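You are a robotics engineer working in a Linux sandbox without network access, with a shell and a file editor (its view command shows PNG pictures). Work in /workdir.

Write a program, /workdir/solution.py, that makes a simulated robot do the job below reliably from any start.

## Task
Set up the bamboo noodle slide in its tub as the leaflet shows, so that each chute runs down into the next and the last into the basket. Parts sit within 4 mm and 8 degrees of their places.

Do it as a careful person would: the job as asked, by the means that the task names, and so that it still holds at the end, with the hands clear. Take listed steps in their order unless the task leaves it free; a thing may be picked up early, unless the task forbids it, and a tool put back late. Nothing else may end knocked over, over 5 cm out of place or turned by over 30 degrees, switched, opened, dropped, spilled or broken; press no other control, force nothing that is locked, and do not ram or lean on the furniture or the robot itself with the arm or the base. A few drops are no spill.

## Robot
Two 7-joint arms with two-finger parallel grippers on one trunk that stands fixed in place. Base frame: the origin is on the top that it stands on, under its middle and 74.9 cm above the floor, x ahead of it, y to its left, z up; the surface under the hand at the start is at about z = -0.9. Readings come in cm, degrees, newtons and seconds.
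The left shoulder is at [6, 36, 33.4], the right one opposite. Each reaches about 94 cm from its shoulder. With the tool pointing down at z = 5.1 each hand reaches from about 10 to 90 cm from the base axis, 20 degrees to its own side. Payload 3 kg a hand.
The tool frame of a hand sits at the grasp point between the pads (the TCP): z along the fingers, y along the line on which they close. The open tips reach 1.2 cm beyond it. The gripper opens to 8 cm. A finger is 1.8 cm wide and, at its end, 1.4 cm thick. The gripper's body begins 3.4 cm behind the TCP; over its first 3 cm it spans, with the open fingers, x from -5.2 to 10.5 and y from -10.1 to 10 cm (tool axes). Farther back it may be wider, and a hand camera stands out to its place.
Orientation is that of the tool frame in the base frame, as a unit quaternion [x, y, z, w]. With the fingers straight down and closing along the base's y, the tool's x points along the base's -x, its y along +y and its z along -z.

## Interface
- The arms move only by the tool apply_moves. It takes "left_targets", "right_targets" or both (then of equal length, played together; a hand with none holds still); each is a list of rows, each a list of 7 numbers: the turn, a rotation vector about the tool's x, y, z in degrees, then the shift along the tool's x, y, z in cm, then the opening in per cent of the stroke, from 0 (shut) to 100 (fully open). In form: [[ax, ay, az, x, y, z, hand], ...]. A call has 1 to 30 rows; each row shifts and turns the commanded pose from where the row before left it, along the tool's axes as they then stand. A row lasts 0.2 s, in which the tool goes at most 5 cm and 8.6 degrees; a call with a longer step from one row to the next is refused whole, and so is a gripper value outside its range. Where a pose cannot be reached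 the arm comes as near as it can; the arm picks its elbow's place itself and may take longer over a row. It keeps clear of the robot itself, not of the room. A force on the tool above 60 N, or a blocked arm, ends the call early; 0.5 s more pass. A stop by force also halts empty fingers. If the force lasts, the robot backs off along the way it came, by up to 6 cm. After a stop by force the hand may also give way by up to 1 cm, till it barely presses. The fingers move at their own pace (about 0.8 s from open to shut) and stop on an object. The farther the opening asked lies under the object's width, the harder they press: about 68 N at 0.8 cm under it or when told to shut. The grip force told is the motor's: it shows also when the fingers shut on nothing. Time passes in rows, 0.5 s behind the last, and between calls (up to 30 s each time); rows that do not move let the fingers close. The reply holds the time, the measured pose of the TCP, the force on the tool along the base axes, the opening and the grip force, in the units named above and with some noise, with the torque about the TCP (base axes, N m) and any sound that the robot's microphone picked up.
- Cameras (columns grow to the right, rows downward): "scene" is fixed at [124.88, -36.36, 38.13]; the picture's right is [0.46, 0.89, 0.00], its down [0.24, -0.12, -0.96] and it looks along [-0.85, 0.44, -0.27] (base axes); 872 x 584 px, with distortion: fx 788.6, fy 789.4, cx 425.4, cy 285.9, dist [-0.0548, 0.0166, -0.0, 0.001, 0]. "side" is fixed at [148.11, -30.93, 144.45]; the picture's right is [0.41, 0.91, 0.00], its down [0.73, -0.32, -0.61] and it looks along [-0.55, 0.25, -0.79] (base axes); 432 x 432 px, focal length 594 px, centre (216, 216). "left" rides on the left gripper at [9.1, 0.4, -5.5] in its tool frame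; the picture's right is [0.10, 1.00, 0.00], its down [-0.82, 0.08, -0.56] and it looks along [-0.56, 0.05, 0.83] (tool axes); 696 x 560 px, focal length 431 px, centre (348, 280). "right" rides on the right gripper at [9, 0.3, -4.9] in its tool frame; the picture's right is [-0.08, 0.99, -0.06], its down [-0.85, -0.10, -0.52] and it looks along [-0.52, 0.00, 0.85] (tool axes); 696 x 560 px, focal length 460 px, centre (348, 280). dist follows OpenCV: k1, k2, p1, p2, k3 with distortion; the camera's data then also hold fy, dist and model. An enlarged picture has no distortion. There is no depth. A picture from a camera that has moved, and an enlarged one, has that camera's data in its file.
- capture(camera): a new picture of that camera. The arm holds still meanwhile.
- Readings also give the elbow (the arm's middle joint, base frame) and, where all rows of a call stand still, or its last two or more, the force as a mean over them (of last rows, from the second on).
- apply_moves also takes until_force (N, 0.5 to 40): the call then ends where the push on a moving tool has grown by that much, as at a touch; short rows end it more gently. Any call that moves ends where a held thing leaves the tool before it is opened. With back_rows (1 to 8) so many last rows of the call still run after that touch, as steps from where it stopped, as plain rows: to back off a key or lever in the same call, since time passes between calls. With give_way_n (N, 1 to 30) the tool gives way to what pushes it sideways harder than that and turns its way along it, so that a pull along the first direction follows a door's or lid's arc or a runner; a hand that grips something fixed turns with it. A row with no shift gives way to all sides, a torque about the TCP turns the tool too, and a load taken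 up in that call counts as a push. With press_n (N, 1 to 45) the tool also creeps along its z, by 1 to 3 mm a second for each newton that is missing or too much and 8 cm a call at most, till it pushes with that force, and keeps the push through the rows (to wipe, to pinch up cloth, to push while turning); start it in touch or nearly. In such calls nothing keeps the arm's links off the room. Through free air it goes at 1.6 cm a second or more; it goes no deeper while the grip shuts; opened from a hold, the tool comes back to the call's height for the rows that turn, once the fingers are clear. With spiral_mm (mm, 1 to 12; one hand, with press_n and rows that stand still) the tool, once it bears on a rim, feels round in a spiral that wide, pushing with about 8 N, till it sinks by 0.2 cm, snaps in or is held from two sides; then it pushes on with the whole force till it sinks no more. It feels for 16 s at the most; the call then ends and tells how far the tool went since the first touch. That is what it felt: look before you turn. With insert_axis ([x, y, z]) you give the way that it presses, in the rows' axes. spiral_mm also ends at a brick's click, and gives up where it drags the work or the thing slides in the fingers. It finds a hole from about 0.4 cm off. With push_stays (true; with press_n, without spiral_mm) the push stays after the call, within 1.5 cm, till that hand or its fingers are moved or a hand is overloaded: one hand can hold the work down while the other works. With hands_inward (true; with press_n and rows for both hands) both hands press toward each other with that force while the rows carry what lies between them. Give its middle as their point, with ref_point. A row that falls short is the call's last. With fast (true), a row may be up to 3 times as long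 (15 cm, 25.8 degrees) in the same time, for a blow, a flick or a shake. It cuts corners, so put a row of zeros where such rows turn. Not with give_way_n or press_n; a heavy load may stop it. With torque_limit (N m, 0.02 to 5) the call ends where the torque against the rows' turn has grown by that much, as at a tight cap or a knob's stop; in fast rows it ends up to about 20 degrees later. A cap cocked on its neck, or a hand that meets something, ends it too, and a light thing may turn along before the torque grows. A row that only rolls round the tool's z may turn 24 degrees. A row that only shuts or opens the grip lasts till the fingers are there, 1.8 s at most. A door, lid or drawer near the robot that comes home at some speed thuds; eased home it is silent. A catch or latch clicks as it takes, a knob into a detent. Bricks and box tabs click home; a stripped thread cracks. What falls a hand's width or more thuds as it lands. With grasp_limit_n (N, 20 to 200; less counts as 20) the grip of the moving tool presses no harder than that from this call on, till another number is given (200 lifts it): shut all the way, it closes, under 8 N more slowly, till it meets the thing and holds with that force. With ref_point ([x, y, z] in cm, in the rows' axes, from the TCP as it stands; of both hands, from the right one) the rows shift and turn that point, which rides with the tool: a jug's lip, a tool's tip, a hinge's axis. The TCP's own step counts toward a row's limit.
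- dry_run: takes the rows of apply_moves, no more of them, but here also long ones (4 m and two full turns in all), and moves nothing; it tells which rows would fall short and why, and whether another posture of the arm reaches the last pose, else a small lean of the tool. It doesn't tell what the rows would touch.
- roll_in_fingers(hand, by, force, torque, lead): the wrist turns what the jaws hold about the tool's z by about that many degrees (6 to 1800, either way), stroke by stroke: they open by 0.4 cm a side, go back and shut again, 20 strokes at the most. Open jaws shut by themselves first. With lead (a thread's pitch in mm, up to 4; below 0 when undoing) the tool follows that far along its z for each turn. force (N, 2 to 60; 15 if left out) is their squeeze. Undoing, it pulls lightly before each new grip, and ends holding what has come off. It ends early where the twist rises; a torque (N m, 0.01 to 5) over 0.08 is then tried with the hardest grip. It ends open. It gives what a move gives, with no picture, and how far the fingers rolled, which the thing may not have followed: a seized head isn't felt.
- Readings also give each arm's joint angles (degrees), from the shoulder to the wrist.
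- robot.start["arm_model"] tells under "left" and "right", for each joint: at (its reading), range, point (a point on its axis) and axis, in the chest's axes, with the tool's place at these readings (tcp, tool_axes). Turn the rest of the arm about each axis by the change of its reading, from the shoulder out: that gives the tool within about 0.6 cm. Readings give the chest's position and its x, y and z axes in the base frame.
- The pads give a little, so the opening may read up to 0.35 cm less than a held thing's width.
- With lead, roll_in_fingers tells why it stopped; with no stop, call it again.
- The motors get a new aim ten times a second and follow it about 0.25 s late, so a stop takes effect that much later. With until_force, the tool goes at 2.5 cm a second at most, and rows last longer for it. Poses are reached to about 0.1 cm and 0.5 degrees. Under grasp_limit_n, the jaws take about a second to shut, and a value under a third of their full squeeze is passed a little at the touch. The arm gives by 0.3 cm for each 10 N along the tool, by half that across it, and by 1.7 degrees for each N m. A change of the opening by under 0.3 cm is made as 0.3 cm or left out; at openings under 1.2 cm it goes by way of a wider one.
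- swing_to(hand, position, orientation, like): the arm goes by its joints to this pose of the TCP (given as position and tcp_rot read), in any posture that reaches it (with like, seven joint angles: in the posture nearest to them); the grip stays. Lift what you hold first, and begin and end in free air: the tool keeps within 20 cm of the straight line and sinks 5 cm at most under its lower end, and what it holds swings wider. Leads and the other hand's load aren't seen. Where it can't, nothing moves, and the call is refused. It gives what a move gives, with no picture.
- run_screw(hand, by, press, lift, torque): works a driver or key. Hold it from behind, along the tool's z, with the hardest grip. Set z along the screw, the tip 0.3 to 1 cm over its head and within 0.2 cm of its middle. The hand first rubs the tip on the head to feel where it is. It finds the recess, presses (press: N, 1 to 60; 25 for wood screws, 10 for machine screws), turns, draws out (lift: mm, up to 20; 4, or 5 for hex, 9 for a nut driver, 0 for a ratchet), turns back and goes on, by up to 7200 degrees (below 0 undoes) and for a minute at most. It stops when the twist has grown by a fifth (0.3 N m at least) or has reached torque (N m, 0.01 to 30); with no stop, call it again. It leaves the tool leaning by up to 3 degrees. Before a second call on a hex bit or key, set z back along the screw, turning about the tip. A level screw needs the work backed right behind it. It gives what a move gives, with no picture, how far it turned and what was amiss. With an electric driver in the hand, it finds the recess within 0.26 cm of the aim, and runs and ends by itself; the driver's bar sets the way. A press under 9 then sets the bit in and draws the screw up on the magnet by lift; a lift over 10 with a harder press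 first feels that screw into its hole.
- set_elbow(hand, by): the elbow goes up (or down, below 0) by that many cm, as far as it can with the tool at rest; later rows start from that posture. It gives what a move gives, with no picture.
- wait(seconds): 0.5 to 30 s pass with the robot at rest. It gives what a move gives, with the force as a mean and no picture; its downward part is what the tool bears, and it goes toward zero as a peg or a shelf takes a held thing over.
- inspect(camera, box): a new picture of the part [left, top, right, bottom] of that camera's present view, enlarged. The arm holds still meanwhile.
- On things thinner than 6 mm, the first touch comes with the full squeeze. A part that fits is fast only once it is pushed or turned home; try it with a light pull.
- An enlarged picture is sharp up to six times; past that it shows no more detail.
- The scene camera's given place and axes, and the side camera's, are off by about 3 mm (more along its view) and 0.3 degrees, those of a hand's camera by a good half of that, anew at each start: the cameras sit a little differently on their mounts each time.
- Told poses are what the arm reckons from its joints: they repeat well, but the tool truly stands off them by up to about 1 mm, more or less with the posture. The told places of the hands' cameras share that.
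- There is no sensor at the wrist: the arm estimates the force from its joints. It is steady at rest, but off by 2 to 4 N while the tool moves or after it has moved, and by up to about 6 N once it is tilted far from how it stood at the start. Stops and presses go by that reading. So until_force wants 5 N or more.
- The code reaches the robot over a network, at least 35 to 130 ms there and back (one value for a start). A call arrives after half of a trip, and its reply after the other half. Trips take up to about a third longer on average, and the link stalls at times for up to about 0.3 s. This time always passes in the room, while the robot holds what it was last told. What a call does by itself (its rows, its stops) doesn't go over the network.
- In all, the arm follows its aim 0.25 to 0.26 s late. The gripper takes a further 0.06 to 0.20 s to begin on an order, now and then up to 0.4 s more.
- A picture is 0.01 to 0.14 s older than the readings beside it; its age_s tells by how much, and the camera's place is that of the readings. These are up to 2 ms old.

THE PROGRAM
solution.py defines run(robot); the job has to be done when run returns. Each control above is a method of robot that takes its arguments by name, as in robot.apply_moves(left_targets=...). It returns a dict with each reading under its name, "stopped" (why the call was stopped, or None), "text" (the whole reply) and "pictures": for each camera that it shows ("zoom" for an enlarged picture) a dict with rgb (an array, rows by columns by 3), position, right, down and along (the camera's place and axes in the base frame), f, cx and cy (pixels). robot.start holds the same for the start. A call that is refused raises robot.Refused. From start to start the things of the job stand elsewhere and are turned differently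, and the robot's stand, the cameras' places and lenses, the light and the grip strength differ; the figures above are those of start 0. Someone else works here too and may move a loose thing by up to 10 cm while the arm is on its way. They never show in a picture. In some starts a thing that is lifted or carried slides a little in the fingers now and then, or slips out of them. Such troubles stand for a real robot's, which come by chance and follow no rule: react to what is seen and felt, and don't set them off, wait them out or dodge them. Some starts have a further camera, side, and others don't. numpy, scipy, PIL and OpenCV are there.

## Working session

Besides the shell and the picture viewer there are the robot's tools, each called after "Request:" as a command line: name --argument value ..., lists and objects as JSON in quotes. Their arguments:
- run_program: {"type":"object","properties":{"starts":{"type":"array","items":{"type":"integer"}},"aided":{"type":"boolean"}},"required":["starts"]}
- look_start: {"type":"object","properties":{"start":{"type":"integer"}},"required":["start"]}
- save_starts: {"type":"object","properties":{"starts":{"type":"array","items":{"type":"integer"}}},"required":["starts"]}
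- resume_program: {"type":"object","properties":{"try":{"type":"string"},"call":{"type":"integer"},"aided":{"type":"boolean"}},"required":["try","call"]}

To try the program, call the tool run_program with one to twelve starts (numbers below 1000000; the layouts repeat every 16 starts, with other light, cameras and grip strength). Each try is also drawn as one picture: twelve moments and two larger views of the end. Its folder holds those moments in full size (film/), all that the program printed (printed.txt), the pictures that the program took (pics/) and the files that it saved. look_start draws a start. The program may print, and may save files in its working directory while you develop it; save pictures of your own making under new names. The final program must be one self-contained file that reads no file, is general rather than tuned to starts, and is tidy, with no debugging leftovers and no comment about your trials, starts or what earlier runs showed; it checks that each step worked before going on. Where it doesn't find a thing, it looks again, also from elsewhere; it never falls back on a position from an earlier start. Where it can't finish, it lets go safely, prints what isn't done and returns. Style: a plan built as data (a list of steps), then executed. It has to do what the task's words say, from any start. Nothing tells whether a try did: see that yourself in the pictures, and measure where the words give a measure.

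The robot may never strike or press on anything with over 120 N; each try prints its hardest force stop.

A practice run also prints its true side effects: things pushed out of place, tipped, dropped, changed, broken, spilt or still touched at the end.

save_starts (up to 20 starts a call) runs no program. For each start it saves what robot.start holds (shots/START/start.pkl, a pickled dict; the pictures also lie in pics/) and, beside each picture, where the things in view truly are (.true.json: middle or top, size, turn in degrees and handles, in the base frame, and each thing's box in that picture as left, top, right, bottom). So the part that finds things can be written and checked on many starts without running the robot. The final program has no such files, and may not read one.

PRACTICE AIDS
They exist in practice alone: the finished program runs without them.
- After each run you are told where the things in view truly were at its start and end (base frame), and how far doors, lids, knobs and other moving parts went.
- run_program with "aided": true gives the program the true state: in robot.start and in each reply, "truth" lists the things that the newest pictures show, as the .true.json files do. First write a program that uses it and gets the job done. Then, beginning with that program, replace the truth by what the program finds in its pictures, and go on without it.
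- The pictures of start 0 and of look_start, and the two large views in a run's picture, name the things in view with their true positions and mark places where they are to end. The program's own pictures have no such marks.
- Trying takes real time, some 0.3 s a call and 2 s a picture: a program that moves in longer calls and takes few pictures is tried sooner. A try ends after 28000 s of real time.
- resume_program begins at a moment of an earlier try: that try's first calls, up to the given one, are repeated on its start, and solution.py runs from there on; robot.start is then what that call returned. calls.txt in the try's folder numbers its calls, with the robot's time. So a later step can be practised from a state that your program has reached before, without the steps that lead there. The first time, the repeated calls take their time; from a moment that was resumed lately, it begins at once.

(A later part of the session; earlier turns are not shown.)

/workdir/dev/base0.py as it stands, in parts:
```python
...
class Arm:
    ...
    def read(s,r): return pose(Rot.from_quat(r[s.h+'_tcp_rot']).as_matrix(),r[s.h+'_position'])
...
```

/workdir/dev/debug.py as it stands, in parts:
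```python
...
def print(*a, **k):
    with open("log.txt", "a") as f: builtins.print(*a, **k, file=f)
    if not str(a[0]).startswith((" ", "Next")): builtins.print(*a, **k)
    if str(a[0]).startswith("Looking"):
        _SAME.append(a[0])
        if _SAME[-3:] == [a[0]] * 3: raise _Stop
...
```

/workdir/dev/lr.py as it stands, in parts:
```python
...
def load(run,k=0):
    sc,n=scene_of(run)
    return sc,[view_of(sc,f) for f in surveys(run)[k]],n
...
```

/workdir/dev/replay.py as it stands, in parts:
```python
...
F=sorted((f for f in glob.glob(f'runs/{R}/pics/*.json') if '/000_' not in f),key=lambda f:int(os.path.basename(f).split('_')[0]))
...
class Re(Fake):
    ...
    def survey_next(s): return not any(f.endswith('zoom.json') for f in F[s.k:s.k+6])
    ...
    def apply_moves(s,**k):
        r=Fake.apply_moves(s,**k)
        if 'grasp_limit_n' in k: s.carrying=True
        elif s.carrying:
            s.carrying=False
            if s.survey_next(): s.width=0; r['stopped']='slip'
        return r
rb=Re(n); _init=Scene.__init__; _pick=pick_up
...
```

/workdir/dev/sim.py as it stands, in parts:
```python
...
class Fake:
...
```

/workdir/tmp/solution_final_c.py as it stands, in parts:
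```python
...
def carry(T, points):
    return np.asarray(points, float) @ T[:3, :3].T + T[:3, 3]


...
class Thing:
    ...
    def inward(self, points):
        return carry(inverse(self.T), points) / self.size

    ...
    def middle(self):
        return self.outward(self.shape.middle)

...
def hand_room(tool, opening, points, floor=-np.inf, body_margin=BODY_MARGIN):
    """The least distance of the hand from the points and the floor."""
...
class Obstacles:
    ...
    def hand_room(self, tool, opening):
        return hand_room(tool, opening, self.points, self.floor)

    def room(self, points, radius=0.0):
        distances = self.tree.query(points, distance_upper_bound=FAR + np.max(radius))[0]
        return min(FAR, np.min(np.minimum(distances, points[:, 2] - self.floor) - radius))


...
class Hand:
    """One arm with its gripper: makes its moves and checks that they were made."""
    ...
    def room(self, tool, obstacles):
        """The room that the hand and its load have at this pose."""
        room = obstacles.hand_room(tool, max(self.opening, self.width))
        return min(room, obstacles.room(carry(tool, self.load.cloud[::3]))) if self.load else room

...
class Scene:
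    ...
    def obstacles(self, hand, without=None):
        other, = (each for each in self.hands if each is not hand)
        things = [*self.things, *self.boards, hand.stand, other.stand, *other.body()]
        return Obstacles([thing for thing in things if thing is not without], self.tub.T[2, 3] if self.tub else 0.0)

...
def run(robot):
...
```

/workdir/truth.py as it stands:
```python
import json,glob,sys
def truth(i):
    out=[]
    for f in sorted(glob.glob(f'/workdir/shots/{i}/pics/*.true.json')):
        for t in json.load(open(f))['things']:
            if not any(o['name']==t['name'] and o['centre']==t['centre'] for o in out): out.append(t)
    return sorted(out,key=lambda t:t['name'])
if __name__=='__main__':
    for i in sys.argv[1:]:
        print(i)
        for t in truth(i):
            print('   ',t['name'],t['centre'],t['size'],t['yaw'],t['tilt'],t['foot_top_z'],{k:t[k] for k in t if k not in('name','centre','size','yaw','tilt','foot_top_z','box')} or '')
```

```bash
cd /workdir && cat > dev/replay2.py <<'EOF'
"""replay, printing the load's path in each carry"""
src=open('/workdir/dev/replay.py').read().rsplit('run(rb)',1)[0]
exec(src)
def debug(*a): pass
_route=Hand.route
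def route(self,goal,obstacles,beyond=()):
    poses=_route(self,goal,obstacles,beyond)
    if poses and self.load:
        print('PATH',self.name,self.load.kind,len(poses),os.path.basename(F[rb.k-1]))
        for k,T in enumerate(poses):
            c=carry(T,self.load.cloud); print('    ',k+1,c.mean(0)[:2].round(1),'bottom %.1f'%(c[:,2].min()-SC.tub.T[2,3]),'load room %.1f hand room %.1f'%(obstacles.room(c),obstacles.hand_room(T,self.width)),flush=True)
        if rb.k>int(sys.argv[2]): sys.exit()
    return poses
Hand.route=route
run(rb)
EOF
export OMP_NUM_THREADS=1 OPENBLAS_NUM_THREADS=1; (timeout 500 python3 dev/replay2.py 027_start100 30 > tmp/r100.txt 2>&1 &); timeout 500 python3 dev/replay2.py 034_start4809 66 > tmp/r4809.txt 2>&1; grep -v "settle\|unmoved" tmp/r4809.txt | tail -130 | cut -c1-150; grep -v "settle\|unmoved" tmp/r100.txt | tail -70 | cut -c1-150; head -5 runs/027_start100/printed.txt
```

```text
     8 [ 52.8 -21.3] bottom 7.1 load room 3.9 hand room 4.0
     9 [ 52.8 -20.8] bottom 7.0 load room 3.7 hand room 4.0
     10 [ 52.9 -20.3] bottom 6.9 load room 3.6 hand room 4.0
     11 [ 52.9 -19.7] bottom 6.8 load room 3.5 hand room 4.0
     12 [ 53.  -19.1] bottom 6.8 load room 3.5 hand room 4.0
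     13 [ 53.1 -18.6] bottom 6.7 load room 3.4 hand room 4.0
     14 [ 53.2 -17.9] bottom 6.8 load room 3.4 hand room 4.0
     15 [ 53.3 -17.3] bottom 6.8 load room 3.4 hand room 4.0
     16 [ 53.4 -16.6] bottom 6.8 load room 3.4 hand room 4.0
     17 [ 53.5 -15.9] bottom 6.9 load room 3.5 hand room 4.0
     18 [ 53.6 -15.2] bottom 7.0 load room 3.6 hand room 4.0
     19 [ 53.7 -14.4] bottom 7.0 load room 3.7 hand room 4.0
     20 [ 53.8 -13.6] bottom 7.2 load room 4.0 hand room 4.0
     21 [ 53.9 -12.7] bottom 7.3 load room 4.0 hand room 4.0
     22 [ 54.  -11.9] bottom 7.5 load room 4.0 hand room 4.0
     23 [ 54.  -11.9] bottom 7.5 load room 4.0 hand room 4.0
     24 [ 54.  -11.9] bottom 5.5 load room 3.5 hand room 4.0
     25 [ 54.  -11.9] bottom 3.5 load room 1.5 hand room 3.8
   carry strain 3.1 rows 25 top 11
      in hand moved [ 0.08 -0.05  0.03] [-3.4  0.9  0.1]
   at [ 0.15 -0.1   2.26] deg 3.2
   touched [-0.04  0.03 -0.16] [0.0, 0.0, 0.0]
      in hand moved [0.02 0.02 0.04] [-0.1 -0.4  0.1]
   at [-0.02  0.04 -0.03] deg 0.5
   left at [-0.02  0.01 -0.04] deg 0.2
Next: tall post onto its peg.
   reach left tall [ 35.7 -31.3  10.2] cost 3.5 grip 182 [-0.   0.  16.6] lean 0 open 6.3 
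   gripped 3.8622397216297437 3.86 miss [-0.01  0.02 -0.03]
PATH left tall 38 184_zoom.json
     1 [ 35.6 -31.4] bottom 3.8 load room 2.9 hand room 4.0
     2 [ 35.6 -31.4] bottom 5.8 load room 4.0 hand room 4.0
     3 [ 35.6 -31.4] bottom 7.8 load room 4.0 hand room 4.0
     4 [ 35.6 -31.4] bottom 9.8 load room 4.0 hand room 4.0
     5 [ 35.6 -31.4] bottom 11.8 load room 4.0 hand room 4.0
     6 [ 35.6 -31.4] bottom 13.8 load room 4.0 hand room 4.0
     7 [ 35.6 -31.4] bottom 15.8 load room 4.0 hand room 4.0
     8 [ 35.6 -31.4] bottom 17.8 load room 4.0 hand room 4.0
     9 [ 35.6 -31.4] bottom 17.8 load room 4.0 hand room 4.0
     10 [ 35.5 -30.5] bottom 17.7 load room 4.0 hand room 4.0
     11 [ 35.3 -29.5] bottom 17.5 load room 4.0 hand room 4.0
     12 [ 35.5 -28.4] bottom 17.4 load room 4.0 hand room 4.0
     13 [ 35.6 -27.2] bottom 17.3 load room 4.0 hand room 4.0
     14 [ 36.  -25.8] bottom 17.2 load room 4.0 hand room 4.0
     15 [ 36.3 -24.4] bottom 17.1 load room 4.0 hand room 4.0
     16 [ 36.8 -22.9] bottom 17.1 load room 3.8 hand room 4.0
     17 [ 37.3 -21.3] bottom 17.1 load room 3.6 hand room 4.0
     18 [ 37.8 -19.6] bottom 17.1 load room 3.4 hand room 4.0
     19 [ 38.4 -17.8] bottom 17.1 load room 3.4 hand room 4.0
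     20 [ 38.9 -16. ] bottom 17.2 load room 3.8 hand room 4.0
     21 [ 39.4 -14.1] bottom 17.3 load room 4.0 hand room 4.0
     22 [ 39.7 -12.9] bottom 17.3 load room 4.0 hand room 4.0
     23 [ 39.9 -11.6] bottom 17.4 load room 4.0 hand room 4.0
     24 [ 40.2 -10.3] bottom 17.4 load room 4.0 hand room 4.0
     25 [40.4 -9. ] bottom 17.5 load room 4.0 hand room 4.0
     26 [40.6 -7.8] bottom 17.5 load room 4.0 hand room 4.0
     27 [40.8 -6.5] bottom 17.5 load room 4.0 hand room 4.0
     28 [40.8 -5.2] bottom 17.5 load room 4.0 hand room 4.0
     29 [40.9 -4. ] bottom 17.5 load room 4.0 hand room 4.0
     30 [41.  -2.7] bottom 17.5 load room 4.0 hand room 4.0
     31 [41.  -2.7] bottom 17.5 load room 4.0 hand room 4.0
     32 [41.  -2.7] bottom 15.5 load room 4.0 hand room 4.0
     33 [41.  -2.7] bottom 13.5 load room 4.0 hand room 4.0
     34 [41.  -2.7] bottom 11.5 load room 4.0 hand room 4.0
     35 [41.  -2.7] bottom 9.5 load room 4.0 hand room 4.0
     36 [41.  -2.7] bottom 7.5 load room 4.0 hand room 4.0
     37 [41.  -2.7] bottom 5.5 load room 2.8 hand room 4.0
     38 [41.  -2.7] bottom 3.5 load room 0.8 hand room 4.0
   carry strain 2.8 rows 38 top 34
      in hand moved [-0.07  0.02 -0.  ] [-0.4  0.1 -0.4]
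   at [-0.01 -0.04  2.12] deg 0.4
   touched [-0.03  0.03 -0.13] [0.0, 0.0, 0.0]
      in hand moved [ 0. -0.  0.] [0.  0.1 0. ]
   at [ 0.01 -0.01 -0.01] deg 0.1
   left at [ 0.01 -0.   -0.01] deg 1.2
Next: medium post onto its peg.
   reach left medium [ 38.8 -19.1   7.1] cost 3.2 grip 0 [-0.   0.  10.4] lean 0 open 6.3 
   gripped 3.862239724309516 3.86 miss [ 0.01  0.02 -0.04]
PATH left medium 52 213_zoom.json
     1 [ 38.8 -19.2] bottom 3.8 load room 1.9 hand room 4.0
     2 [ 38.8 -19.2] bottom 5.8 load room 3.2 hand room 4.0
     3 [ 38.8 -19.2] bottom 7.8 load room 4.0 hand room 4.0
     4 [ 38.8 -19.2] bottom 9.8 load room 4.0 hand room 4.0
     5 [ 38.8 -19.2] bottom 11.8 load room 4.0 hand room 4.0
     6 [ 38.8 -19.2] bottom 13.8 load room 4.0 hand room 4.0
     7 [ 38.8 -19.2] bottom 15.8 load room 4.0 hand room 4.0
     8 [ 38.8 -19.2] bottom 17.8 load room 4.0 hand room 4.0
     9 [ 38.8 -19.2] bottom 17.8 load room 4.0 hand room 4.0
     10 [ 39.1 -18.7] bottom 17.3 load room 4.0 hand room 4.0
     11 [ 39.4 -18.3] bottom 16.9 load room 4.0 hand room 4.0
     12 [ 39.7 -17.8] bottom 16.4 load room 4.0 hand room 4.0
     13 [ 40.1 -17.3] bottom 16.0 load room 4.0 hand room 4.0
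     14 [ 40.5 -16.9] bottom 15.6 load room 4.0 hand room 4.0
     15 [ 40.8 -16.4] bottom 15.2 load room 4.0 hand room 4.0
     16 [ 41.2 -15.9] bottom 14.9 load room 4.0 hand room 4.0
     17 [ 41.6 -15.4] bottom 14.5 load room 4.0 hand room 4.0
     18 [ 41.9 -14.9] bottom 14.2 load room 4.0 hand room 4.0
     19 [ 42.3 -14.4] bottom 13.9 load room 4.0 hand room 4.0
     20 [ 42.7 -13.9] bottom 13.6 load room 4.0 hand room 4.0
     21 [ 43.1 -13.3] bottom 13.3 load room 4.0 hand room 4.0
     22 [ 43.5 -12.8] bottom 13.1 load room 4.0 hand room 4.0
     23 [ 43.9 -12.3] bottom 12.9 load room 4.0 hand room 4.0
     24 [ 44.3 -11.7] bottom 12.6 load room 4.0 hand room 4.0
     25 [ 44.7 -11.2] bottom 12.4 load room 4.0 hand room 4.0
     26 [ 45.1 -10.6] bottom 12.3 load room 4.0 hand room 4.0
     27 [ 45.5 -10.1] bottom 12.1 load room 4.0 hand room 4.0
     28 [45.9 -9.5] bottom 11.9 load room 4.0 hand room 4.0
     29 [46.3 -8.9] bottom 11.8 load room 4.0 hand room 4.0
     30 [46.7 -8.3] bottom 11.7 load room 3.9 hand room 4.0
     31 [47.1 -7.7] bottom 11.6 load room 3.8 hand room 3.9
     32 [47.5 -7.2] bottom 11.5 load room 3.8 hand room 3.6
     33 [48.  -6.6] bottom 11.4 load room 3.9 hand room 3.4
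     34 [48.4 -6. ] bottom 11.3 load room 4.0 hand room 3.3
     35 [48.8 -5.4] bottom 11.3 load room 4.0 hand room 3.5
     36 [49.2 -4.7] bottom 11.2 load room 4.0 hand room 3.6
     37 [49.6 -4.1] bottom 11.2 load room 4.0 hand room 3.8
     38 [50.  -3.5] bottom 11.2 load room 4.0 hand room 4.0
     39 [50.3 -2.9] bottom 11.2 load room 4.0 hand room 4.0
     40 [50.7 -2.3] bottom 11.2 load room 4.0 hand room 4.0
     41 [51.1 -1.6] bottom 11.2 load room 4.0 hand room 4.0
     42 [51.5 -1. ] bottom 11.3 load room 4.0 hand room 4.0
     43 [51.9 -0.4] bottom 11.3 load room 4.0 hand room 4.0
     44 [52.3  0.3] bottom 11.3 load room 4.0 hand room 4.0
     45 [52.6  0.9] bottom 11.4 load room 4.0 hand room 4.0
     46 [53.   1.6] bottom 11.4 load room 4.0 hand room 4.0
     47 [53.4  2.2] bottom 11.5 load room 4.0 hand room 4.0
     48 [53.4  2.2] bottom 11.5 load room 4.0 hand room 4.0
     49 [51.8  3.4] bottom 9.5 load room 4.0 hand room 4.0
     50 [50.2  4.5] bottom 7.5 load room 4.0 hand room 4.0
     51 [48.5  5.7] bottom 5.5 load room 2.8 hand room 3.4
     52 [48.5  5.7] bottom 3.5 load room 0.8 hand room 3.2
Next: basket into the ring.
   reach left basket [61.2 -8.1  2. ] cost 3.7 grip 68 [1.  3.9 3.2] lean 20 open 2.2 
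   gripped 0.4 0.4 miss [-0.03  0.   -0.05]
PATH left basket 16 077_zoom.json
     1 [61.2 -8. ] bottom 3.7 load room 2.9 hand room 4.0
     2 [61.2 -8. ] bottom 3.7 load room 2.9 hand room 4.0
     3 [60.4 -6.6] bottom 4.1 load room 3.3 hand room 3.6
     4 [59.6 -5.2] bottom 4.4 load room 3.6 hand room 3.8
     5 [59.1 -4.1] bottom 4.7 load room 3.9 hand room 3.7
     6 [58.6 -2.9] bottom 5.0 load room 3.6 hand room 3.6
     7 [58.1 -1.7] bottom 5.3 load room 2.9 hand room 3.9
     8 [57.6 -0.4] bottom 5.6 load room 2.7 hand room 4.0
     9 [57.1  0.9] bottom 6.0 load room 3.0 hand room 4.0
     10 [56.6  2.3] bottom 6.3 load room 3.3 hand room 4.0
     11 [56.   3.7] bottom 6.7 load room 3.6 hand room 4.0
     12 [55.5  5.1] bottom 7.0 load room 4.0 hand room 4.0
     13 [54.9  6.6] bottom 7.4 load room 4.0 hand room 4.0
     14 [54.9  6.6] bottom 7.4 load room 4.0 hand room 4.0
     15 [55.8  8.4] bottom 5.4 load room 3.5 hand room 4.0
     16 [55.8  8.4] bottom 3.4 load room 1.6 hand room 3.6
Next: basket into the ring.
Next: tall post onto its peg.
Looking again: stopped in row 20 (left hand): the held thing left the tool; the commanded pose is now the measured one.
Next: tall post onto its peg.
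Looking again: its part is out of sight or out of reach.
```

```bash
cd /workdir; export OMP_NUM_THREADS=1 OPENBLAS_NUM_THREADS=1; (timeout 500 python3 dev/replay2.py 027_start100 27 > tmp/r100.txt 2>&1 &); timeout 500 python3 dev/replay2.py 034_start4809 68 > tmp/r4809.txt 2>&1; awk '/^PATH/{buf=""} {buf=buf"\n"$0} END{print buf}' tmp/r4809.txt | cut -c1-120 | head -60; awk '/^PATH/{buf=""} {buf=buf"\n"$0} END{print buf}' tmp/r100.txt | cut -c1-120 | head -50
```

```text
PATH left medium 52 213_zoom.json
     1 [ 38.8 -19.2] bottom 3.8 load room 1.9 hand room 4.0
     2 [ 38.8 -19.2] bottom 5.8 load room 3.2 hand room 4.0
     3 [ 38.8 -19.2] bottom 7.8 load room 4.0 hand room 4.0
     4 [ 38.8 -19.2] bottom 9.8 load room 4.0 hand room 4.0
     5 [ 38.8 -19.2] bottom 11.8 load room 4.0 hand room 4.0
     6 [ 38.8 -19.2] bottom 13.8 load room 4.0 hand room 4.0
     7 [ 38.8 -19.2] bottom 15.8 load room 4.0 hand room 4.0
     8 [ 38.8 -19.2] bottom 17.8 load room 4.0 hand room 4.0
     9 [ 38.8 -19.2] bottom 17.8 load room 4.0 hand room 4.0
     10 [ 39.1 -18.7] bottom 17.3 load room 4.0 hand room 4.0
     11 [ 39.4 -18.3] bottom 16.9 load room 4.0 hand room 4.0
     12 [ 39.7 -17.8] bottom 16.4 load room 4.0 hand room 4.0
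     13 [ 40.1 -17.3] bottom 16.0 load room 4.0 hand room 4.0
     14 [ 40.5 -16.9] bottom 15.6 load room 4.0 hand room 4.0
     15 [ 40.8 -16.4] bottom 15.2 load room 4.0 hand room 4.0
     16 [ 41.2 -15.9] bottom 14.9 load room 4.0 hand room 4.0
     17 [ 41.6 -15.4] bottom 14.5 load room 4.0 hand room 4.0
     18 [ 41.9 -14.9] bottom 14.2 load room 4.0 hand room 4.0
     19 [ 42.3 -14.4] bottom 13.9 load room 4.0 hand room 4.0
     20 [ 42.7 -13.9] bottom 13.6 load room 4.0 hand room 4.0
     21 [ 43.1 -13.3] bottom 13.3 load room 4.0 hand room 4.0
     22 [ 43.5 -12.8] bottom 13.1 load room 4.0 hand room 4.0
     23 [ 43.9 -12.3] bottom 12.9 load room 4.0 hand room 4.0
     24 [ 44.3 -11.7] bottom 12.6 load room 4.0 hand room 4.0
     25 [ 44.7 -11.2] bottom 12.4 load room 4.0 hand room 4.0
     26 [ 45.1 -10.6] bottom 12.3 load room 4.0 hand room 4.0
     27 [ 45.5 -10.1] bottom 12.1 load room 4.0 hand room 4.0
     28 [45.9 -9.5] bottom 11.9 load room 4.0 hand room 4.0
     29 [46.3 -8.9] bottom 11.8 load room 4.0 hand room 4.0
     30 [46.7 -8.3] bottom 11.7 load room 3.9 hand room 4.0
     31 [47.1 -7.7] bottom 11.6 load room 3.8 hand room 3.9
     32 [47.5 -7.2] bottom 11.5 load room 3.8 hand room 3.6
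     33 [48.  -6.6] bottom 11.4 load room 3.9 hand room 3.4
     34 [48.4 -6. ] bottom 11.3 load room 4.0 hand room 3.3
     35 [48.8 -5.4] bottom 11.3 load room 4.0 hand room 3.5
     36 [49.2 -4.7] bottom 11.2 load room 4.0 hand room 3.6
     37 [49.6 -4.1] bottom 11.2 load room 4.0 hand room 3.8
     38 [50.  -3.5] bottom 11.2 load room 4.0 hand room 4.0
     39 [50.3 -2.9] bottom 11.2 load room 4.0 hand room 4.0
     40 [50.7 -2.3] bottom 11.2 load room 4.0 hand room 4.0
     41 [51.1 -1.6] bottom 11.2 load room 4.0 hand room 4.0
     42 [51.5 -1. ] bottom 11.3 load room 4.0 hand room 4.0
     43 [51.9 -0.4] bottom 11.3 load room 4.0 hand room 4.0
     44 [52.3  0.3] bottom 11.3 load room 4.0 hand room 4.0
     45 [52.6  0.9] bottom 11.4 load room 4.0 hand room 4.0
     46 [53.   1.6] bottom 11.4 load room 4.0 hand room 4.0
     47 [53.4  2.2] bottom 11.5 load room 4.0 hand room 4.0
     48 [53.4  2.2] bottom 11.5 load room 4.0 hand room 4.0
     49 [51.8  3.4] bottom 9.5 load room 4.0 hand room 4.0
     50 [50.2  4.5] bottom 7.5 load room 4.0 hand room 4.0
     51 [48.5  5.7] bottom 5.5 load room 2.8 hand room 3.4
     52 [48.5  5.7] bottom 3.5 load room 0.8 hand room 3.2

PATH left basket 16 077_zoom.json
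     1 [61.2 -8. ] bottom 3.7 load room 2.9 hand room 4.0
     2 [61.2 -8. ] bottom 3.7 load room 2.9 hand room 4.0
     3 [60.4 -6.6] bottom 4.1 load room 3.3 hand room 3.6
     4 [59.6 -5.2] bottom 4.4 load room 3.6 hand room 3.8
     5 [59.1 -4.1] bottom 4.7 load room 3.9 hand room 3.7
     6 [58.6 -2.9] bottom 5.0 load room 3.6 hand room 3.6
     7 [58.1 -1.7] bottom 5.3 load room 2.9 hand room 3.9
     8 [57.6 -0.4] bottom 5.6 load room 2.7 hand room 4.0
     9 [57.1  0.9] bottom 6.0 load room 3.0 hand room 4.0
     10 [56.6  2.3] bottom 6.3 load room 3.3 hand room 4.0
     11 [56.   3.7] bottom 6.7 load room 3.6 hand room 4.0
     12 [55.5  5.1] bottom 7.0 load room 4.0 hand room 4.0
     13 [54.9  6.6] bottom 7.4 load room 4.0 hand room 4.0
     14 [54.9  6.6] bottom 7.4 load room 4.0 hand room 4.0
     15 [55.8  8.4] bottom 5.4 load room 3.5 hand room 4.0
     16 [55.8  8.4] bottom 3.4 load room 1.6 hand room 3.6
```

```bash
cd /workdir && export OMP_NUM_THREADS=1 OPENBLAS_NUM_THREADS=1; pkill -f replay2; (timeout 500 python3 dev/replay2.py 027_start100 26 > tmp/r100.txt 2>&1 &); timeout 500 python3 dev/replay2.py 034_start4809 67 > tmp/r4809.txt 2>&1; tail -8 tmp/r4809.txt | cut -c1-200; tail -8 tmp/r100.txt | cut -c1-200; cat dev/sim.py
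```

```text
     45 [52.6  0.9] bottom 11.4 load room 4.0 hand room 4.0
     46 [53.   1.6] bottom 11.4 load room 4.0 hand room 4.0
     47 [53.4  2.2] bottom 11.5 load room 4.0 hand room 4.0
     48 [53.4  2.2] bottom 11.5 load room 4.0 hand room 4.0
     49 [51.8  3.4] bottom 9.5 load room 4.0 hand room 4.0
     50 [50.2  4.5] bottom 7.5 load room 4.0 hand room 4.0
     51 [48.5  5.7] bottom 5.5 load room 2.8 hand room 3.4
     52 [48.5  5.7] bottom 3.5 load room 0.8 hand room 3.2
     9 [57.1  0.9] bottom 6.0 load room 3.0 hand room 4.0
     10 [56.6  2.3] bottom 6.3 load room 3.3 hand room 4.0
     11 [56.   3.7] bottom 6.7 load room 3.6 hand room 4.0
     12 [55.5  5.1] bottom 7.0 load room 4.0 hand room 4.0
     13 [54.9  6.6] bottom 7.4 load room 4.0 hand room 4.0
     14 [54.9  6.6] bottom 7.4 load room 4.0 hand room 4.0
     15 [55.8  8.4] bottom 5.4 load room 3.5 hand room 4.0
     16 [55.8  8.4] bottom 3.4 load room 1.6 hand room 3.6
"""Kinematic stand-in for the robot: exercises the planner without pictures."""
import sys,pickle,os,time,io,contextlib
sys.path.insert(0,'/workdir'); os.chdir('/workdir')
import glob
exec(''.join(open(f).read() for f in sorted(glob.glob('src/*.py'))))
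from truth import truth
np.set_printoptions(suppress=True,linewidth=200,precision=2)
def debug(*a): pass
class Fake:
    class Refused(Exception): pass
    def __init__(s,n):
        s.start=pickle.load(open(f'shots/{n if os.path.exists(f"shots/{n}") else n%16}/start.pkl','rb')); s.r={k:v for k,v in s.start.items() if k!='pictures'}; s.r['stopped']=None
        s.h={k:Hand(s,k) for k in('left','right')}; s.aim={k:h.tool for k,h in s.h.items()}; s.rows=0; s.minslack=99
    def put(s,k,T,j):
        s.aim[k]=T; s.r[k+'_position']=T[:3,3].tolist(); s.r[k+'_tcp_rot']=Rotation.from_matrix(T[:3,:3]).as_quat().tolist(); s.r[k+'_joint angles']=list(j)
    def apply_moves(s,left_targets=None,right_targets=None,**o):
        k,rows=('left',left_targets) if left_targets else ('right',right_targets)
        for r in rows:
            s.rows+=1
            assert np.linalg.norm(r[:3])<8.6 and np.linalg.norm(r[3:6])<5,r
            T=s.aim[k]@pose(spin(np.radians(r[:3])),r[3:6]); j=s.h[k].arm.solve(np.array(s.r[k+'_joint angles']),T,9)
            s.minslack=min(s.minslack,s.h[k].arm.slack(j))
            if j is None: print('UNREACHED'); break
            s.put(k,T,j); s.r[k+'_gripper_width']=r[6]/12.5 if r[6] else s.width
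        if o.get('until_force')==6 and rows[0][6]==0 and s.drag: return dict(s.r,stopped='as much as was asked')
        return dict(s.r)
    drag=False
    def dry_run(s,**k): return {'text':''}
    def swing_to(s,hand,position,orientation,like):
        s.put(hand,pose(Rotation.from_quat(orientation).as_matrix(),position),like); return dict(s.r)
def world(n):
    alt={1:17,4:20,7:23,14:30,15:47}.get(n,n)
    T=truth(alt)
    tb=[x for x in T if 'tub' in x['name']][0]; s=tb['size'][0]/27; z=tb['foot_top_z'][0]
    if os.path.exists(f'tmp/found{alt}.pkl'): th=[Thing(k,SHAPES[k],M,sz) for k,M,sz in pickle.load(open(f'tmp/found{alt}.pkl','rb'))[0]]; z=th[0].T[2,3]
    else:
        th=[Thing('tub',SHAPES['tub'],shift(*tb['centre'][:2],z)@turn('z',tb['yaw']),s)]
        L=[x for x in T+truth(alt+16) if 'leaflet' in x['name']]; L=L[0] if L else {'centre':[20,4],'yaw':90}
        th.append(Thing('leaflet',SHAPES['leaflet'],shift(*L['centre'][:2],z)@turn('z',L['yaw']-90)))
        for x in T:
            k={'bamboo chute':'chute','catch basket':'basket'}.get(x['name'],x['name'].split()[0])
            if k in KIT and 'board' not in x['name']: th.append(Thing(k,SHAPES[k],shift(*x['centre'][:2],x['foot_top_z'][0])@turn('z',x['yaw']),s))
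    B=[]
    for x in T+truth(alt+16 if alt<16 else alt-16):
        if 'board' in x['name'] and not any(np.linalg.norm(b.T[:2,3]-x['centre'][:2])<5 for b in B):
            w,l=x['size'][:2]; f=block(w/2,l/2,.8)
            if 'chute' in x['name']:
                for y in (-l/3,0,l/3): f+=block(.7,.7,.8,at=shift(0,y,.8))
            B.append(Thing('board',Shape(f,.6),shift(*x['centre'][:2],z)@turn('z',x['yaw'])))
    if os.path.exists(f'tmp/boards{alt}.pkl'): B=[Thing('board',Shape([(q,0) for q in Q],.6),M) for Q,M in pickle.load(open(f'tmp/boards{alt}.pkl','rb'))]
    return alt,th,B,None
def simulate(n,change=None,verbose=False):
    alt,th,B,F=world(n); rb=Fake(alt)
    if change: change(th,B)
    def survey(self,plan):
        for h in self.hands: self.park(h)
        if not self.tub: self.tub,self.leaflet,*self.parts=th; self.boards=B
        self.take_stock(plan)
    def look(self,hand,part,g=()):
        if len(g) and hand.opening==0 and not hand.load:
            d=(g[-1]-part.T)[:3,3]; a=part.T[:3,2]; part.T=shift(*d-(part.kind in SHOULDER)*(d-a*(d@a))/2)@part.T
        if part in self.parts and 3<part.tilt<30: part.T=righted(part).T
        if len(g)==2 and not hand.load and part.kind=='chute' and 100<part.tilt<110: part.T=righted(part,76).T
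        if len(g)==2 and not hand.load and part.kind=='basket' and 95<part.tilt<105: part.T=righted(part,45).T
        return []
    Scene.survey=survey; Scene.look_closely=look; Scene.check_unmoved=lambda *a,**k:None; Scene.far_views=lambda *a:[]; Scene.hand_view=lambda *a:None
    g=globals(); g['judge']=lambda *a:1.0; g['best_fit']=lambda *a:type('X',(),{'score':1.0}); g['SPARE_ROUNDS']=8
    if '_pick' not in g: g['_pick']=g['pick_up']
    def pk(scene,hand,part,grip): rb.width=grip.width; _pick(scene,hand,part,grip)
    g['pick_up']=pk
    if '_drag' not in g: g['_drag']=g['drag_clear']
    def dg(scene,part):
        rb.drag=True; rb.width=0
        try: return _drag(scene,part)
        finally: rb.drag=False
    g['drag_clear']=dg
    out=io.StringIO(); t=time.time()
    if '_work' not in g: g['_work']=g['work_on']
    first=[]
    def wk(scene,step):
        first.append(PLAN.index(step))
        if '-one' in sys.argv and first[-1]>first[0]: print('set up'); raise KeyboardInterrupt
        if out.getvalue().count('out of sight')>0: raise KeyboardInterrupt
        _work(scene,step)
    g['work_on']=wk
    with contextlib.redirect_stdout(out), contextlib.suppress(KeyboardInterrupt): run(rb)
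    L=[l for l in out.getvalue().splitlines() if not any(w in l for w in('settle','in hand','   at ','touched','left at','gripped'))]
    ok='set up' in L[-1]
    print(n,'OK' if ok else 'FAIL','cpu %.0f'%(time.time()-t),'nr',sum('no route' in l for l in L),'tr',sum('Looking again' in l for l in L),' '.join('DRAG' if 'drag' in l else l.split()[1][0]+(':' if 'STOP' not in l else '~')+l.split()[2][0]+l.split('cost ')[1].split('.')[0] for l in L if 'reach' in l and 'cost' in l),flush=True)
    if verbose or not ok: print('\n'.join(l for l in (L if verbose else dict.fromkeys(L)) if verbose or 'Looking' in l))
    return ok
if __name__=='__main__':
    v='-v' in sys.argv
    for n in [int(a) for a in sys.argv[1:] if a!='-v'] or range(16): simulate(n,None,v)
```

```bash
cd /workdir && cat > dev/replay3.py <<'EOF'
"""replay, printing where each slip happened and where the part came to rest: replay3.py RUN [-v]"""
src=open('/workdir/dev/replay.py').read().rsplit('run(rb)',1)[0]
exec(src)
ROWS=[int(m) for m in re.findall(r'row (\d+) \(\w+ hand\): the held thing left',open(f'runs/{R}/printed.txt').read())]
real=print
def print(*a,**k): pass
LAST={}
def debug(tag,scene,views,things):
    if tag=='survey' and LAST.get('slip'):
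        LAST['slip']=False; row=ROWS.pop(0); P=LAST['path']; kind=LAST['kind']
        new=[p for p in scene.parts if p.kind==kind and all(np.linalg.norm(p.middle-m)>1.5 for m in LAST['others'])]
        for r in (row,row+30):
            if r-2<len(P):
                m,b,g=P[max(r-3,0)]; v=np.linalg.norm(P[max(r-3,1)][0]-P[max(r-3,1)-1][0])*5
                real(R,kind,'row',r,'of',len(P),'at',m[:2].round(1),'tub',scene.tub.inward(m)[:2].round(0),'bottom %.1f gap %.1f v %.0f'%(b,g,v),'->',*[f"{p.middle.round(1)} tilt {p.tilt:.0f} went {np.linalg.norm((p.middle-m)[:2]):.0f}" for p in new] or ['LOST'],flush=True)
        if '-v' in sys.argv:
            for k,(m,b,g) in enumerate(P): real('    ',k+1,m[:2].round(1),scene.tub.inward(m)[:2].round(0),'bottom %.1f room %.1f'%(b,g))
        if not ROWS: sys.exit()
_route=Hand.route
def route(self,goal,obstacles,beyond=()):
    poses=_route(self,goal,obstacles,beyond)
    if poses and self.load:
        C=[carry(T,self.load.cloud) for T in poses]
        LAST.update(path=[(c.mean(0),c[:,2].min()-SC.tub.T[2,3],obstacles.room(c)) for c in C],kind=self.load.kind,slip=rb.survey_next(),others=[p.middle for p in SC.parts])
    return poses
Hand.route=route
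_am=Re.apply_moves
def am(s,**k):
    r=Fake.apply_moves(s,**k)
    if LAST.get('slip') and s.width: s.width=0; r['stopped']='slip'
    return r
Re.apply_moves=am
run(rb)
EOF
export OMP_NUM_THREADS=1 OPENBLAS_NUM_THREADS=1; (timeout 560 python3 dev/replay3.py 027_start100 -v > tmp/r100.txt 2>&1 &); timeout 560 python3 dev/replay3.py 034_start4809 -v > tmp/r4809.txt 2>&1; cat tmp/r100.txt tmp/r4809.txt | cut -c1-160
```

```text
027_start100 tall row 20 of 36 at [44.1 -9.7] tub [-27.   5.] bottom 16.8 gap 4.0 v 9 -> LOST
     1 [ 42.7 -17.4] [-35.   6.] bottom 3.8 room 1.6
     2 [ 42.7 -17.4] [-35.   6.] bottom 5.8 room 1.6
     3 [ 42.7 -17.4] [-35.   6.] bottom 7.8 room 1.6
     4 [ 42.7 -17.4] [-35.   6.] bottom 9.8 room 1.7
     5 [ 42.7 -17.4] [-35.   6.] bottom 11.8 room 1.9
     6 [ 42.7 -17.4] [-35.   6.] bottom 13.8 room 3.1
     7 [ 42.7 -17.4] [-35.   6.] bottom 15.8 room 4.0
     8 [ 42.7 -17.4] [-35.   6.] bottom 17.8 room 4.0
     9 [ 42.7 -17.4] [-35.   6.] bottom 19.8 room 4.0
     10 [ 42.7 -17.4] [-35.   6.] bottom 21.8 room 4.0
     11 [ 42.7 -17.4] [-35.   6.] bottom 23.8 room 4.0
     12 [ 42.7 -17.4] [-35.   6.] bottom 23.8 room 4.0
     13 [ 42.9 -16.3] [-34.   6.] bottom 22.6 room 4.0
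     14 [ 43.  -15.1] [-33.   6.] bottom 21.3 room 4.0
     15 [ 43.2 -14. ] [-31.   6.] bottom 20.0 room 4.0
     16 [ 43.5 -12.5] [-30.   6.] bottom 19.0 room 4.0
     17 [ 43.8 -11.1] [-28.   5.] bottom 17.9 room 4.0
     18 [44.1 -9.7] [-27.   5.] bottom 16.8 room 4.0
     19 [44.3 -8.1] [-25.   5.] bottom 16.0 room 4.0
     20 [44.6 -6.5] [-24.   5.] bottom 15.1 room 4.0
     21 [44.9 -4.9] [-22.   5.] bottom 14.3 room 4.0
     22 [45.  -3.1] [-20.   4.] bottom 13.6 room 4.0
     23 [45.2 -1.4] [-18.   4.] bottom 12.9 room 4.0
     24 [45.3  0.3] [-17.   4.] bottom 12.3 room 4.0
     25 [45.3  2. ] [-15.   4.] bottom 11.7 room 4.0
     26 [45.3  3.7] [-13.   5.] bottom 11.1 room 4.0
     27 [45.3  5.5] [-11.   5.] bottom 10.5 room 4.0
     28 [45.   7.1] [-9.  5.] bottom 10.0 room 4.0
     29 [44.8  8.8] [-8.  5.] bottom 9.5 room 4.0
     30 [44.5 10.5] [-6.  6.] bottom 9.0 room 4.0
     31 [44. 12.] [-5.  6.] bottom 8.4 room 4.0
     32 [43.5 13.4] [-3.  7.] bottom 7.9 room 4.0
     33 [43.  14.9] [-2.  7.] bottom 7.4 room 4.0
     34 [43.  14.9] [-2.  7.] bottom 7.4 room 4.0
     35 [43.  14.9] [-2.  7.] bottom 5.4 room 2.9
     36 [43.  14.9] [-2.  7.] bottom 3.4 room 0.9
034_start4809 basket row 13 of 28 at [ 53.9 -21.9] tub [-17.  -8.] bottom 6.1 gap 3.1 v 4 -> [ 52.7 -23.1   2.7] tilt 0 went 2
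     1 [ 54.3 -27.4] [-22.  -9.] bottom 3.7 room 2.9
     2 [ 54.3 -27.4] [-22.  -9.] bottom 3.7 room 2.9
     3 [ 54.1 -26.8] [-21.  -9.] bottom 3.9 room 3.1
     4 [ 54.1 -26.3] [-21.  -9.] bottom 4.1 room 3.3
     5 [ 54.  -25.7] [-20.  -8.] bottom 4.3 room 3.5
     6 [ 53.9 -25.1] [-20.  -8.] bottom 4.6 room 3.8
     7 [ 53.9 -24.5] [-19.  -8.] bottom 4.8 room 3.8
     8 [ 53.9 -23.9] [-19.  -8.] bottom 5.1 room 3.5
     9 [ 53.9 -23.3] [-18.  -8.] bottom 5.4 room 3.2
     10 [ 53.9 -22.6] [-17.  -8.] bottom 5.8 room 3.1
     11 [ 53.9 -21.9] [-17.  -8.] bottom 6.1 room 3.1
     12 [ 53.9 -21.2] [-16.  -8.] bottom 6.5 room 3.3
     13 [ 54.  -20.5] [-16.  -7.] bottom 6.8 room 3.6
     14 [ 54.  -19.8] [-15.  -7.] bottom 7.2 room 3.9
     15 [ 54. -19.] [-14.  -7.] bottom 7.6 room 4.0
     16 [ 54.1 -18.2] [-13.  -7.] bottom 8.1 room 4.0
     17 [ 54.1 -17.4] [-13.  -7.] bottom 8.5 room 4.0
     18 [ 54.1 -16.6] [-12.  -7.] bottom 9.0 room 4.0
     19 [ 54.1 -15.7] [-11.  -7.] bottom 9.5 room 4.0
     20 [ 54.1 -14.8] [-10.  -7.] bottom 9.9 room 4.0
     21 [ 54.1 -13.8] [-9. -6.] bottom 10.4 room 4.0
     22 [ 54.  -12.9] [-9. -6.] bottom 11.0 room 4.0
     23 [ 54.  -11.9] [-8. -6.] bottom 11.5 room 4.0
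     24 [ 54.  -11.9] [-8. -6.] bottom 11.5 room 4.0
     25 [ 54.  -11.9] [-8. -6.] bottom 9.5 room 4.0
     26 [ 54.  -11.9] [-8. -6.] bottom 7.5 room 4.0
     27 [ 54.  -11.9] [-8. -6.] bottom 5.5 room 3.5
     28 [ 54.  -11.9] [-8. -6.] bottom 3.5 room 1.5
034_start4809 short row 15 of 31 at [ 53.6 -24.5] tub [-19.  -8.] bottom 6.9 gap 4.0 v 9 -> LOST
     1 [ 41.6 -39.3] [-35.   1.] bottom 3.8 room 2.9
     2 [ 41.6 -39.3] [-35.   1.] bottom 3.8 room 2.9
     3 [ 43.1 -38. ] [-33.  -1.] bottom 4.0 room 3.2
     4 [ 44.6 -36.8] [-32.  -2.] bottom 4.3 room 3.4
     5 [ 46.  -35.5] [-31.  -3.] bottom 4.6 room 3.7
     6 [ 47.5 -34.2] [-29.  -4.] bottom 4.9 room 4.0
     7 [ 48.5 -32.9] [-28.  -5.] bottom 5.2 room 4.0
     8 [ 49.4 -31.6] [-26.  -5.] bottom 5.4 room 4.0
     9 [ 50.4 -30.3] [-25.  -6.] bottom 5.7 room 4.0
     10 [ 51.3 -29. ] [-24.  -7.] bottom 6.0 room 4.0
     11 [ 52.3 -27.7] [-22.  -7.] bottom 6.2 room 4.0
     12 [ 53.  -26.1] [-21.  -8.] bottom 6.5 room 4.0
     13 [ 53.6 -24.5] [-19.  -8.] bottom 6.9 room 4.0
     14 [ 54.3 -23. ] [-18.  -8.] bottom 7.2 room 4.0
     15 [ 55.  -21.4] [-16.  -9.] bottom 7.5 room 3.5
     16 [ 55.6 -19.8] [-15.  -9.] bottom 7.8 room 2.7
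     17 [ 56.  -18.1] [-13.  -9.] bottom 8.1 room 2.6
     18 [ 56.3 -16.3] [-11.  -9.] bottom 8.5 room 2.9
     19 [ 56.6 -14.6] [-10.  -9.] bottom 8.9 room 3.3
     20 [ 56.9 -12.9] [-8. -9.] bottom 9.2 room 3.6
     21 [ 57.2 -11.1] [-6. -9.] bottom 9.6 room 4.0
     22 [57.2 -9.3] [-5. -8.] bottom 9.9 room 4.0
     23 [57.1 -7.4] [-3. -8.] bottom 10.3 room 4.0
     24 [57.1 -5.5] [-1. -8.] bottom 10.7 room 4.0
     25 [57.  -3.7] [ 0. -7.] bottom 11.1 room 4.0
     26 [57.  -1.8] [ 2. -7.] bottom 11.5 room 4.0
     27 [57.  -1.8] [ 2. -7.] bottom 11.5 room 4.0
     28 [57.  -1.8] [ 2. -7.] bottom 9.5 room 4.0
     29 [57.  -1.8] [ 2. -7.] bottom 7.5 room 4.0
     30 [57.  -1.8] [ 2. -7.] bottom 5.5 room 2.8
     31 [57.  -1.8] [ 2. -7.] bottom 3.5 room 0.8
```

Request:
save_starts --starts '[101,104,107,115,1600,3202,3203,3213,3214,3215,4811]'

```text
shots/101: start.pkl, pics/000_scene.true.json, pics/000_right.true.json, pics/000_left.true.json, pics/000_side.true.json
shots/104: start.pkl, pics/000_scene.true.json, pics/000_right.true.json, pics/000_left.true.json, pics/000_side.true.json
shots/107: start.pkl, pics/000_scene.true.json, pics/000_right.true.json, pics/000_left.true.json, pics/000_side.true.json
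shots/115: start.pkl, pics/000_scene.true.json, pics/000_right.true.json, pics/000_left.true.json, pics/000_side.true.json
shots/1600: start.pkl, pics/000_scene.true.json, pics/000_right.true.json, pics/000_left.true.json, pics/000_side.true.json
shots/3202: start.pkl, pics/000_scene.true.json, pics/000_right.true.json, pics/000_left.true.json, pics/000_side.true.json
shots/3203: start.pkl, pics/000_scene.true.json, pics/000_right.true.json, pics/000_left.true.json, pics/000_side.true.json
shots/3213: start.pkl, pics/000_scene.true.json, pics/000_right.true.json, pics/000_left.true.json, pics/000_side.true.json
shots/3214: start.pkl, pics/000_scene.true.json, pics/000_right.true.json, pics/000_left.true.json, pics/000_side.true.json
shots/3215: start.pkl, pics/000_scene.true.json, pics/000_right.true.json, pics/000_left.true.json, pics/000_side.true.json
shots/4811: start.pkl, pics/000_scene.true.json, pics/000_right.true.json, pics/000_left.true.json, pics/000_side.true.json
```

```bash
cd /workdir && export OMP_NUM_THREADS=1 OPENBLAS_NUM_THREADS=1; for r in runs/027* runs/028* runs/030* runs/032* runs/034*; do c=$(grep -c "left the tool" $r/printed.txt); [ $c -gt 0 ] && echo $(basename $r) $c; done | tee tmp/sliplist.txt | tr '\n' ';'; rm -rf tmp/src_frozen; cp -r src tmp/src_frozen; rm -f tmp/slip_*.txt; cut -d' ' -f1 tmp/sliplist.txt | grep -v "start100$\|4809" | xargs -P2 -I{} sh -c 'timeout 900 python3 dev/replay3.py {} > tmp/slip_{}.txt 2>&1'; tail -q -n 6 tmp/slip_*.txt | cut -c1-170
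```

```text
027_start100 1;027_start101 1;027_start102 1;027_start103 1;027_start104 1;027_start107 6;028_start115 4;028_start116 2;028_start1600 1;028_start1613 1;028_start1615 2;030_start1613 1;030_start61 1;030_start77 1;032_start3202 2;032_start3203 4;032_start3204 2;032_start3214 1;034_start4800 2;034_start4803 2;034_start4809 2;034_start4811 1;
Still running in the background as job /tmp/bash_jobs.1000/240285f5beea (pid 13340).
```

```bash
cd /workdir && grep -h "^0" tmp/slip_*.txt | sed 's/_start/ /' | cut -c1-150; grep -l Traceback tmp/slip_*.txt | tr '\n' ' '
```

```text
027 102 chute row 1 of 49 at [60.4 41.4] tub [ 28. -12.] bottom 3.8 gap 2.2 v 10 -> [66.1 41.9  1.3] tilt 87 went 6
027 102 chute row 31 of 49 at [59.6 26.3] tub [ 12. -10.] bottom 10.0 gap 4.0 v 3 -> [66.1 41.9  1.3] tilt 87 went 17
027 103 chute row 4 of 25 at [52.4 41.8] tub [26.  6.] bottom 5.8 gap 4.0 v 10 -> [59.1 41.6  2.2] tilt 76 went 7
027 104 chute row 6 of 68 at [35.4 29.4] tub [33.  2.] bottom 7.8 gap 4.0 v 0 -> [34.1 28.9  3.9] tilt 28 went 1
027 104 chute row 36 of 68 at [46.5 20. ] tub [19. -5.] bottom 8.7 gap 2.8 v 3 -> [34.1 28.9  3.9] tilt 28 went 15
027 107 basket row 19 of 25 at [57.3 -5.6] tub [-15.  -8.] bottom 6.0 gap 3.1 v 7 -> [57.4 -8.6  1.8] tilt 1 went 3
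027 107 tall row 26 of 26 at [43.8  8. ] tub [0. 6.] bottom 7.3 gap 4.0 v 0 -> [46.1  2.3  2.8] tilt 90 went 6
027 107 tall row 20 of 24 at [ 59.2 -18.6] tub [-29. -10.] bottom 10.9 gap 4.0 v 9 -> [ 54.  -22.1   2.5] tilt 90 went 6
027 107 tall row 12 of 27 at [ 54.3 -22.9] tub [-33.  -4.] bottom 4.8 gap 4.0 v 1 -> [ 54.  -22.    2.5] tilt 90 went 1
027 107 tall row 4 of 27 at [ 54.3 -22. ] tub [-32.  -4.] bottom 3.8 gap 3.0 v 0 -> [ 53.7 -22.4   2.5] tilt 90 went 1
027 107 short row 5 of 30 at [ 43.7 -27.2] tub [-37.   7.] bottom 3.9 gap 3.1 v 9 -> [ 49.5 -17.3   3.8] tilt 0 went 11
028 115 medium row 30 of 37 at [49.3 18.8] tub [ 1. -2.] bottom 11.2 gap 4.0 v 5 -> [50.  21.2  6.2] tilt 0 went 3
028 115 medium row 12 of 23 at [47.5 22.3] tub [ 5. -1.] bottom 5.8 gap 3.5 v 2 -> [45.6 17.9  2. ] tilt 90 went 5
028 116 chute row 1 of 63 at [52.4 44.4] tub [29. -1.] bottom 3.7 gap 2.2 v 10 -> [52.4 44.   3. ] tilt 0 went 0
028 116 chute row 31 of 63 at [54.8 34.3] tub [19. -4.] bottom 12.5 gap 3.4 v 3 -> [52.4 44.   3. ] tilt 0 went 10
028 116 chute row 16 of 29 at [52.3 34.9] tub [20. -1.] bottom 12.2 gap 2.5 v 5 -> [53.8 38.2  2. ] tilt 76 went 4
028 1600 tall row 5 of 29 at [ 53.3 -19.2] tub [-33.   1.] bottom 7.8 gap 4.0 v 14 -> [ 52.2 -17.6   8.6] tilt 0 went 2
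028 1613 medium row 8 of 33 at [38.7 -5.1] tub [-18.  10.] bottom 8.6 gap 4.0 v 9 -> [38.7 -5.3  6. ] tilt 0 went 0
028 1615 chute row 8 of 31 at [48.9 39.4] tub [30.  8.] bottom 11.7 gap 4.0 v 0 -> [50.8 47.6  2.4] tilt 75 went 8
028 1615 chute row 6 of 64 at [50.9 47.1] tub [38.  8.] bottom 9.7 gap 4.0 v 10 -> [50.8 45.   2.4] tilt 75 went 2
028 1615 chute row 36 of 64 at [59.4  5.9] tub [-1. -9.] bottom 20.3 gap 4.0 v 9 -> [50.8 45.   2.4] tilt 75 went 40
030 1613 medium row 5 of 33 at [37.6 -8.4] tub [-21.  12.] bottom 7.8 gap 4.0 v 10 -> [37.6 -8.3  6.1] tilt 0 went 0
030 61 tall row 6 of 29 at [ 37.7 -15.2] tub [-27.  14.] bottom 9.9 gap 3.0 v 10 -> [ 37.5 -15.2   9.1] tilt 0 went 0
030 77 tall row 13 of 29 at [ 38.4 -11.4] tub [-24.  12.] bottom 17.1 gap 4.0 v 10 -> [ 37.9 -14.9   9. ] tilt 0 went 3
032 3202 short row 13 of 31 at [ 53.4 -19.6] tub [-22.  -8.] bottom 6.1 gap 4.0 v 8 -> [ 52.9 -20.6   3.9] tilt 0 went 1
032 3202 chute row 5 of 22 at [66.3 30.6] tub [ 29. -11.] bottom 7.8 gap 4.0 v 10 -> [66.2 30.1  3.7] tilt 0 went 1
032 3203 chute row 19 of 49 at [51.4 42.1] tub [24. -8.] bottom 8.9 gap 4.0 v 4 -> [51.4 43.3  2.6] tilt 0 went 1
032 3203 chute row 49 of 49 at [53.9 21. ] tub [ 3. -7.] bottom 12.3 gap 4.0 v 0 -> [51.4 43.3  2.6] tilt 0 went 22
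032 3203 chute row 12 of 35 at [52.6 37.2] tub [19. -8.] bottom 5.7 gap 4.0 v 4 -> [52.6 37.7  2.1] tilt 18 went 0
032 3203 chute row 5 of 26 at [38.3 46. ] tub [31.  5.] bottom 7.7 gap 4.0 v 10 -> [38.4 45.4  2.6] tilt 0 went 1
032 3203 chute row 5 of 18 at [52.  37.3] tub [20. -8.] bottom 7.0 gap 4.0 v 10 -> [59.6 35.8  0.9] tilt 76 went 8
032 3204 medium row 12 of 50 at [47.7 -4.6] tub [-21.   2.] bottom 5.5 gap 4.0 v 6 -> [47.7 -1.4  3.1] tilt 76 went 3
032 3204 medium row 42 of 50 at [49.3 22. ] tub [6. 1.] bottom 16.7 gap 4.0 v 4 -> [47.7 -1.4  3.1] tilt 76 went 23
032 3204 chute row 25 of 63 at [55.3 37.3] tub [22. -4.] bottom 11.0 gap 4.0 v 3 -> [56.  46.7  1.9] tilt 75 went 9
032 3204 chute row 55 of 63 at [49.1 24.7] tub [9. 2.] bottom 20.0 gap 4.0 v 3 -> [56.  46.7  1.9] tilt 75 went 23
032 3214 medium row 26 of 28 at [49.1  9.5] tub [8. 2.] bottom 11.5 gap 4.0 v 0 -> [49.1  9.5  7.4] tilt 0 went 0
034 4800 short row 8 of 31 at [ 62.4 -16.1] tub [-33.  -9.] bottom 4.8 gap 4.0 v 10 -> [ 62.2 -18.9   2.9] tilt 0 went 3
034 4800 short row 3 of 84 at [ 62.2 -18.8] tub [-36.  -8.] bottom 3.8 gap 3.0 v 0 -> [46.1 23.3  2. ] tilt 89 went 45
034 4800 short row 33 of 84 at [60.4 -7.5] tub [-24. -10.] bottom 4.9 gap 4.0 v 2 -> [46.1 23.3  2. ] tilt 89 went 34
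034 4811 medium row 9 of 53 at [44.6 -9.6] tub [-19.   6.] bottom 5.3 gap 4.0 v 5 -> [46.6 -6.3  4.1] tilt 62 went 4
034 4811 medium row 39 of 53 at [48.4 12.4] tub [5. 1.] bottom 20.9 gap 4.0 v 4 -> [46.6 -6.3  4.1] tilt 62 went 19
tmp/slip_027_start101.txt tmp/slip_028_start115.txt tmp/slip_034_start4803.txt 
```

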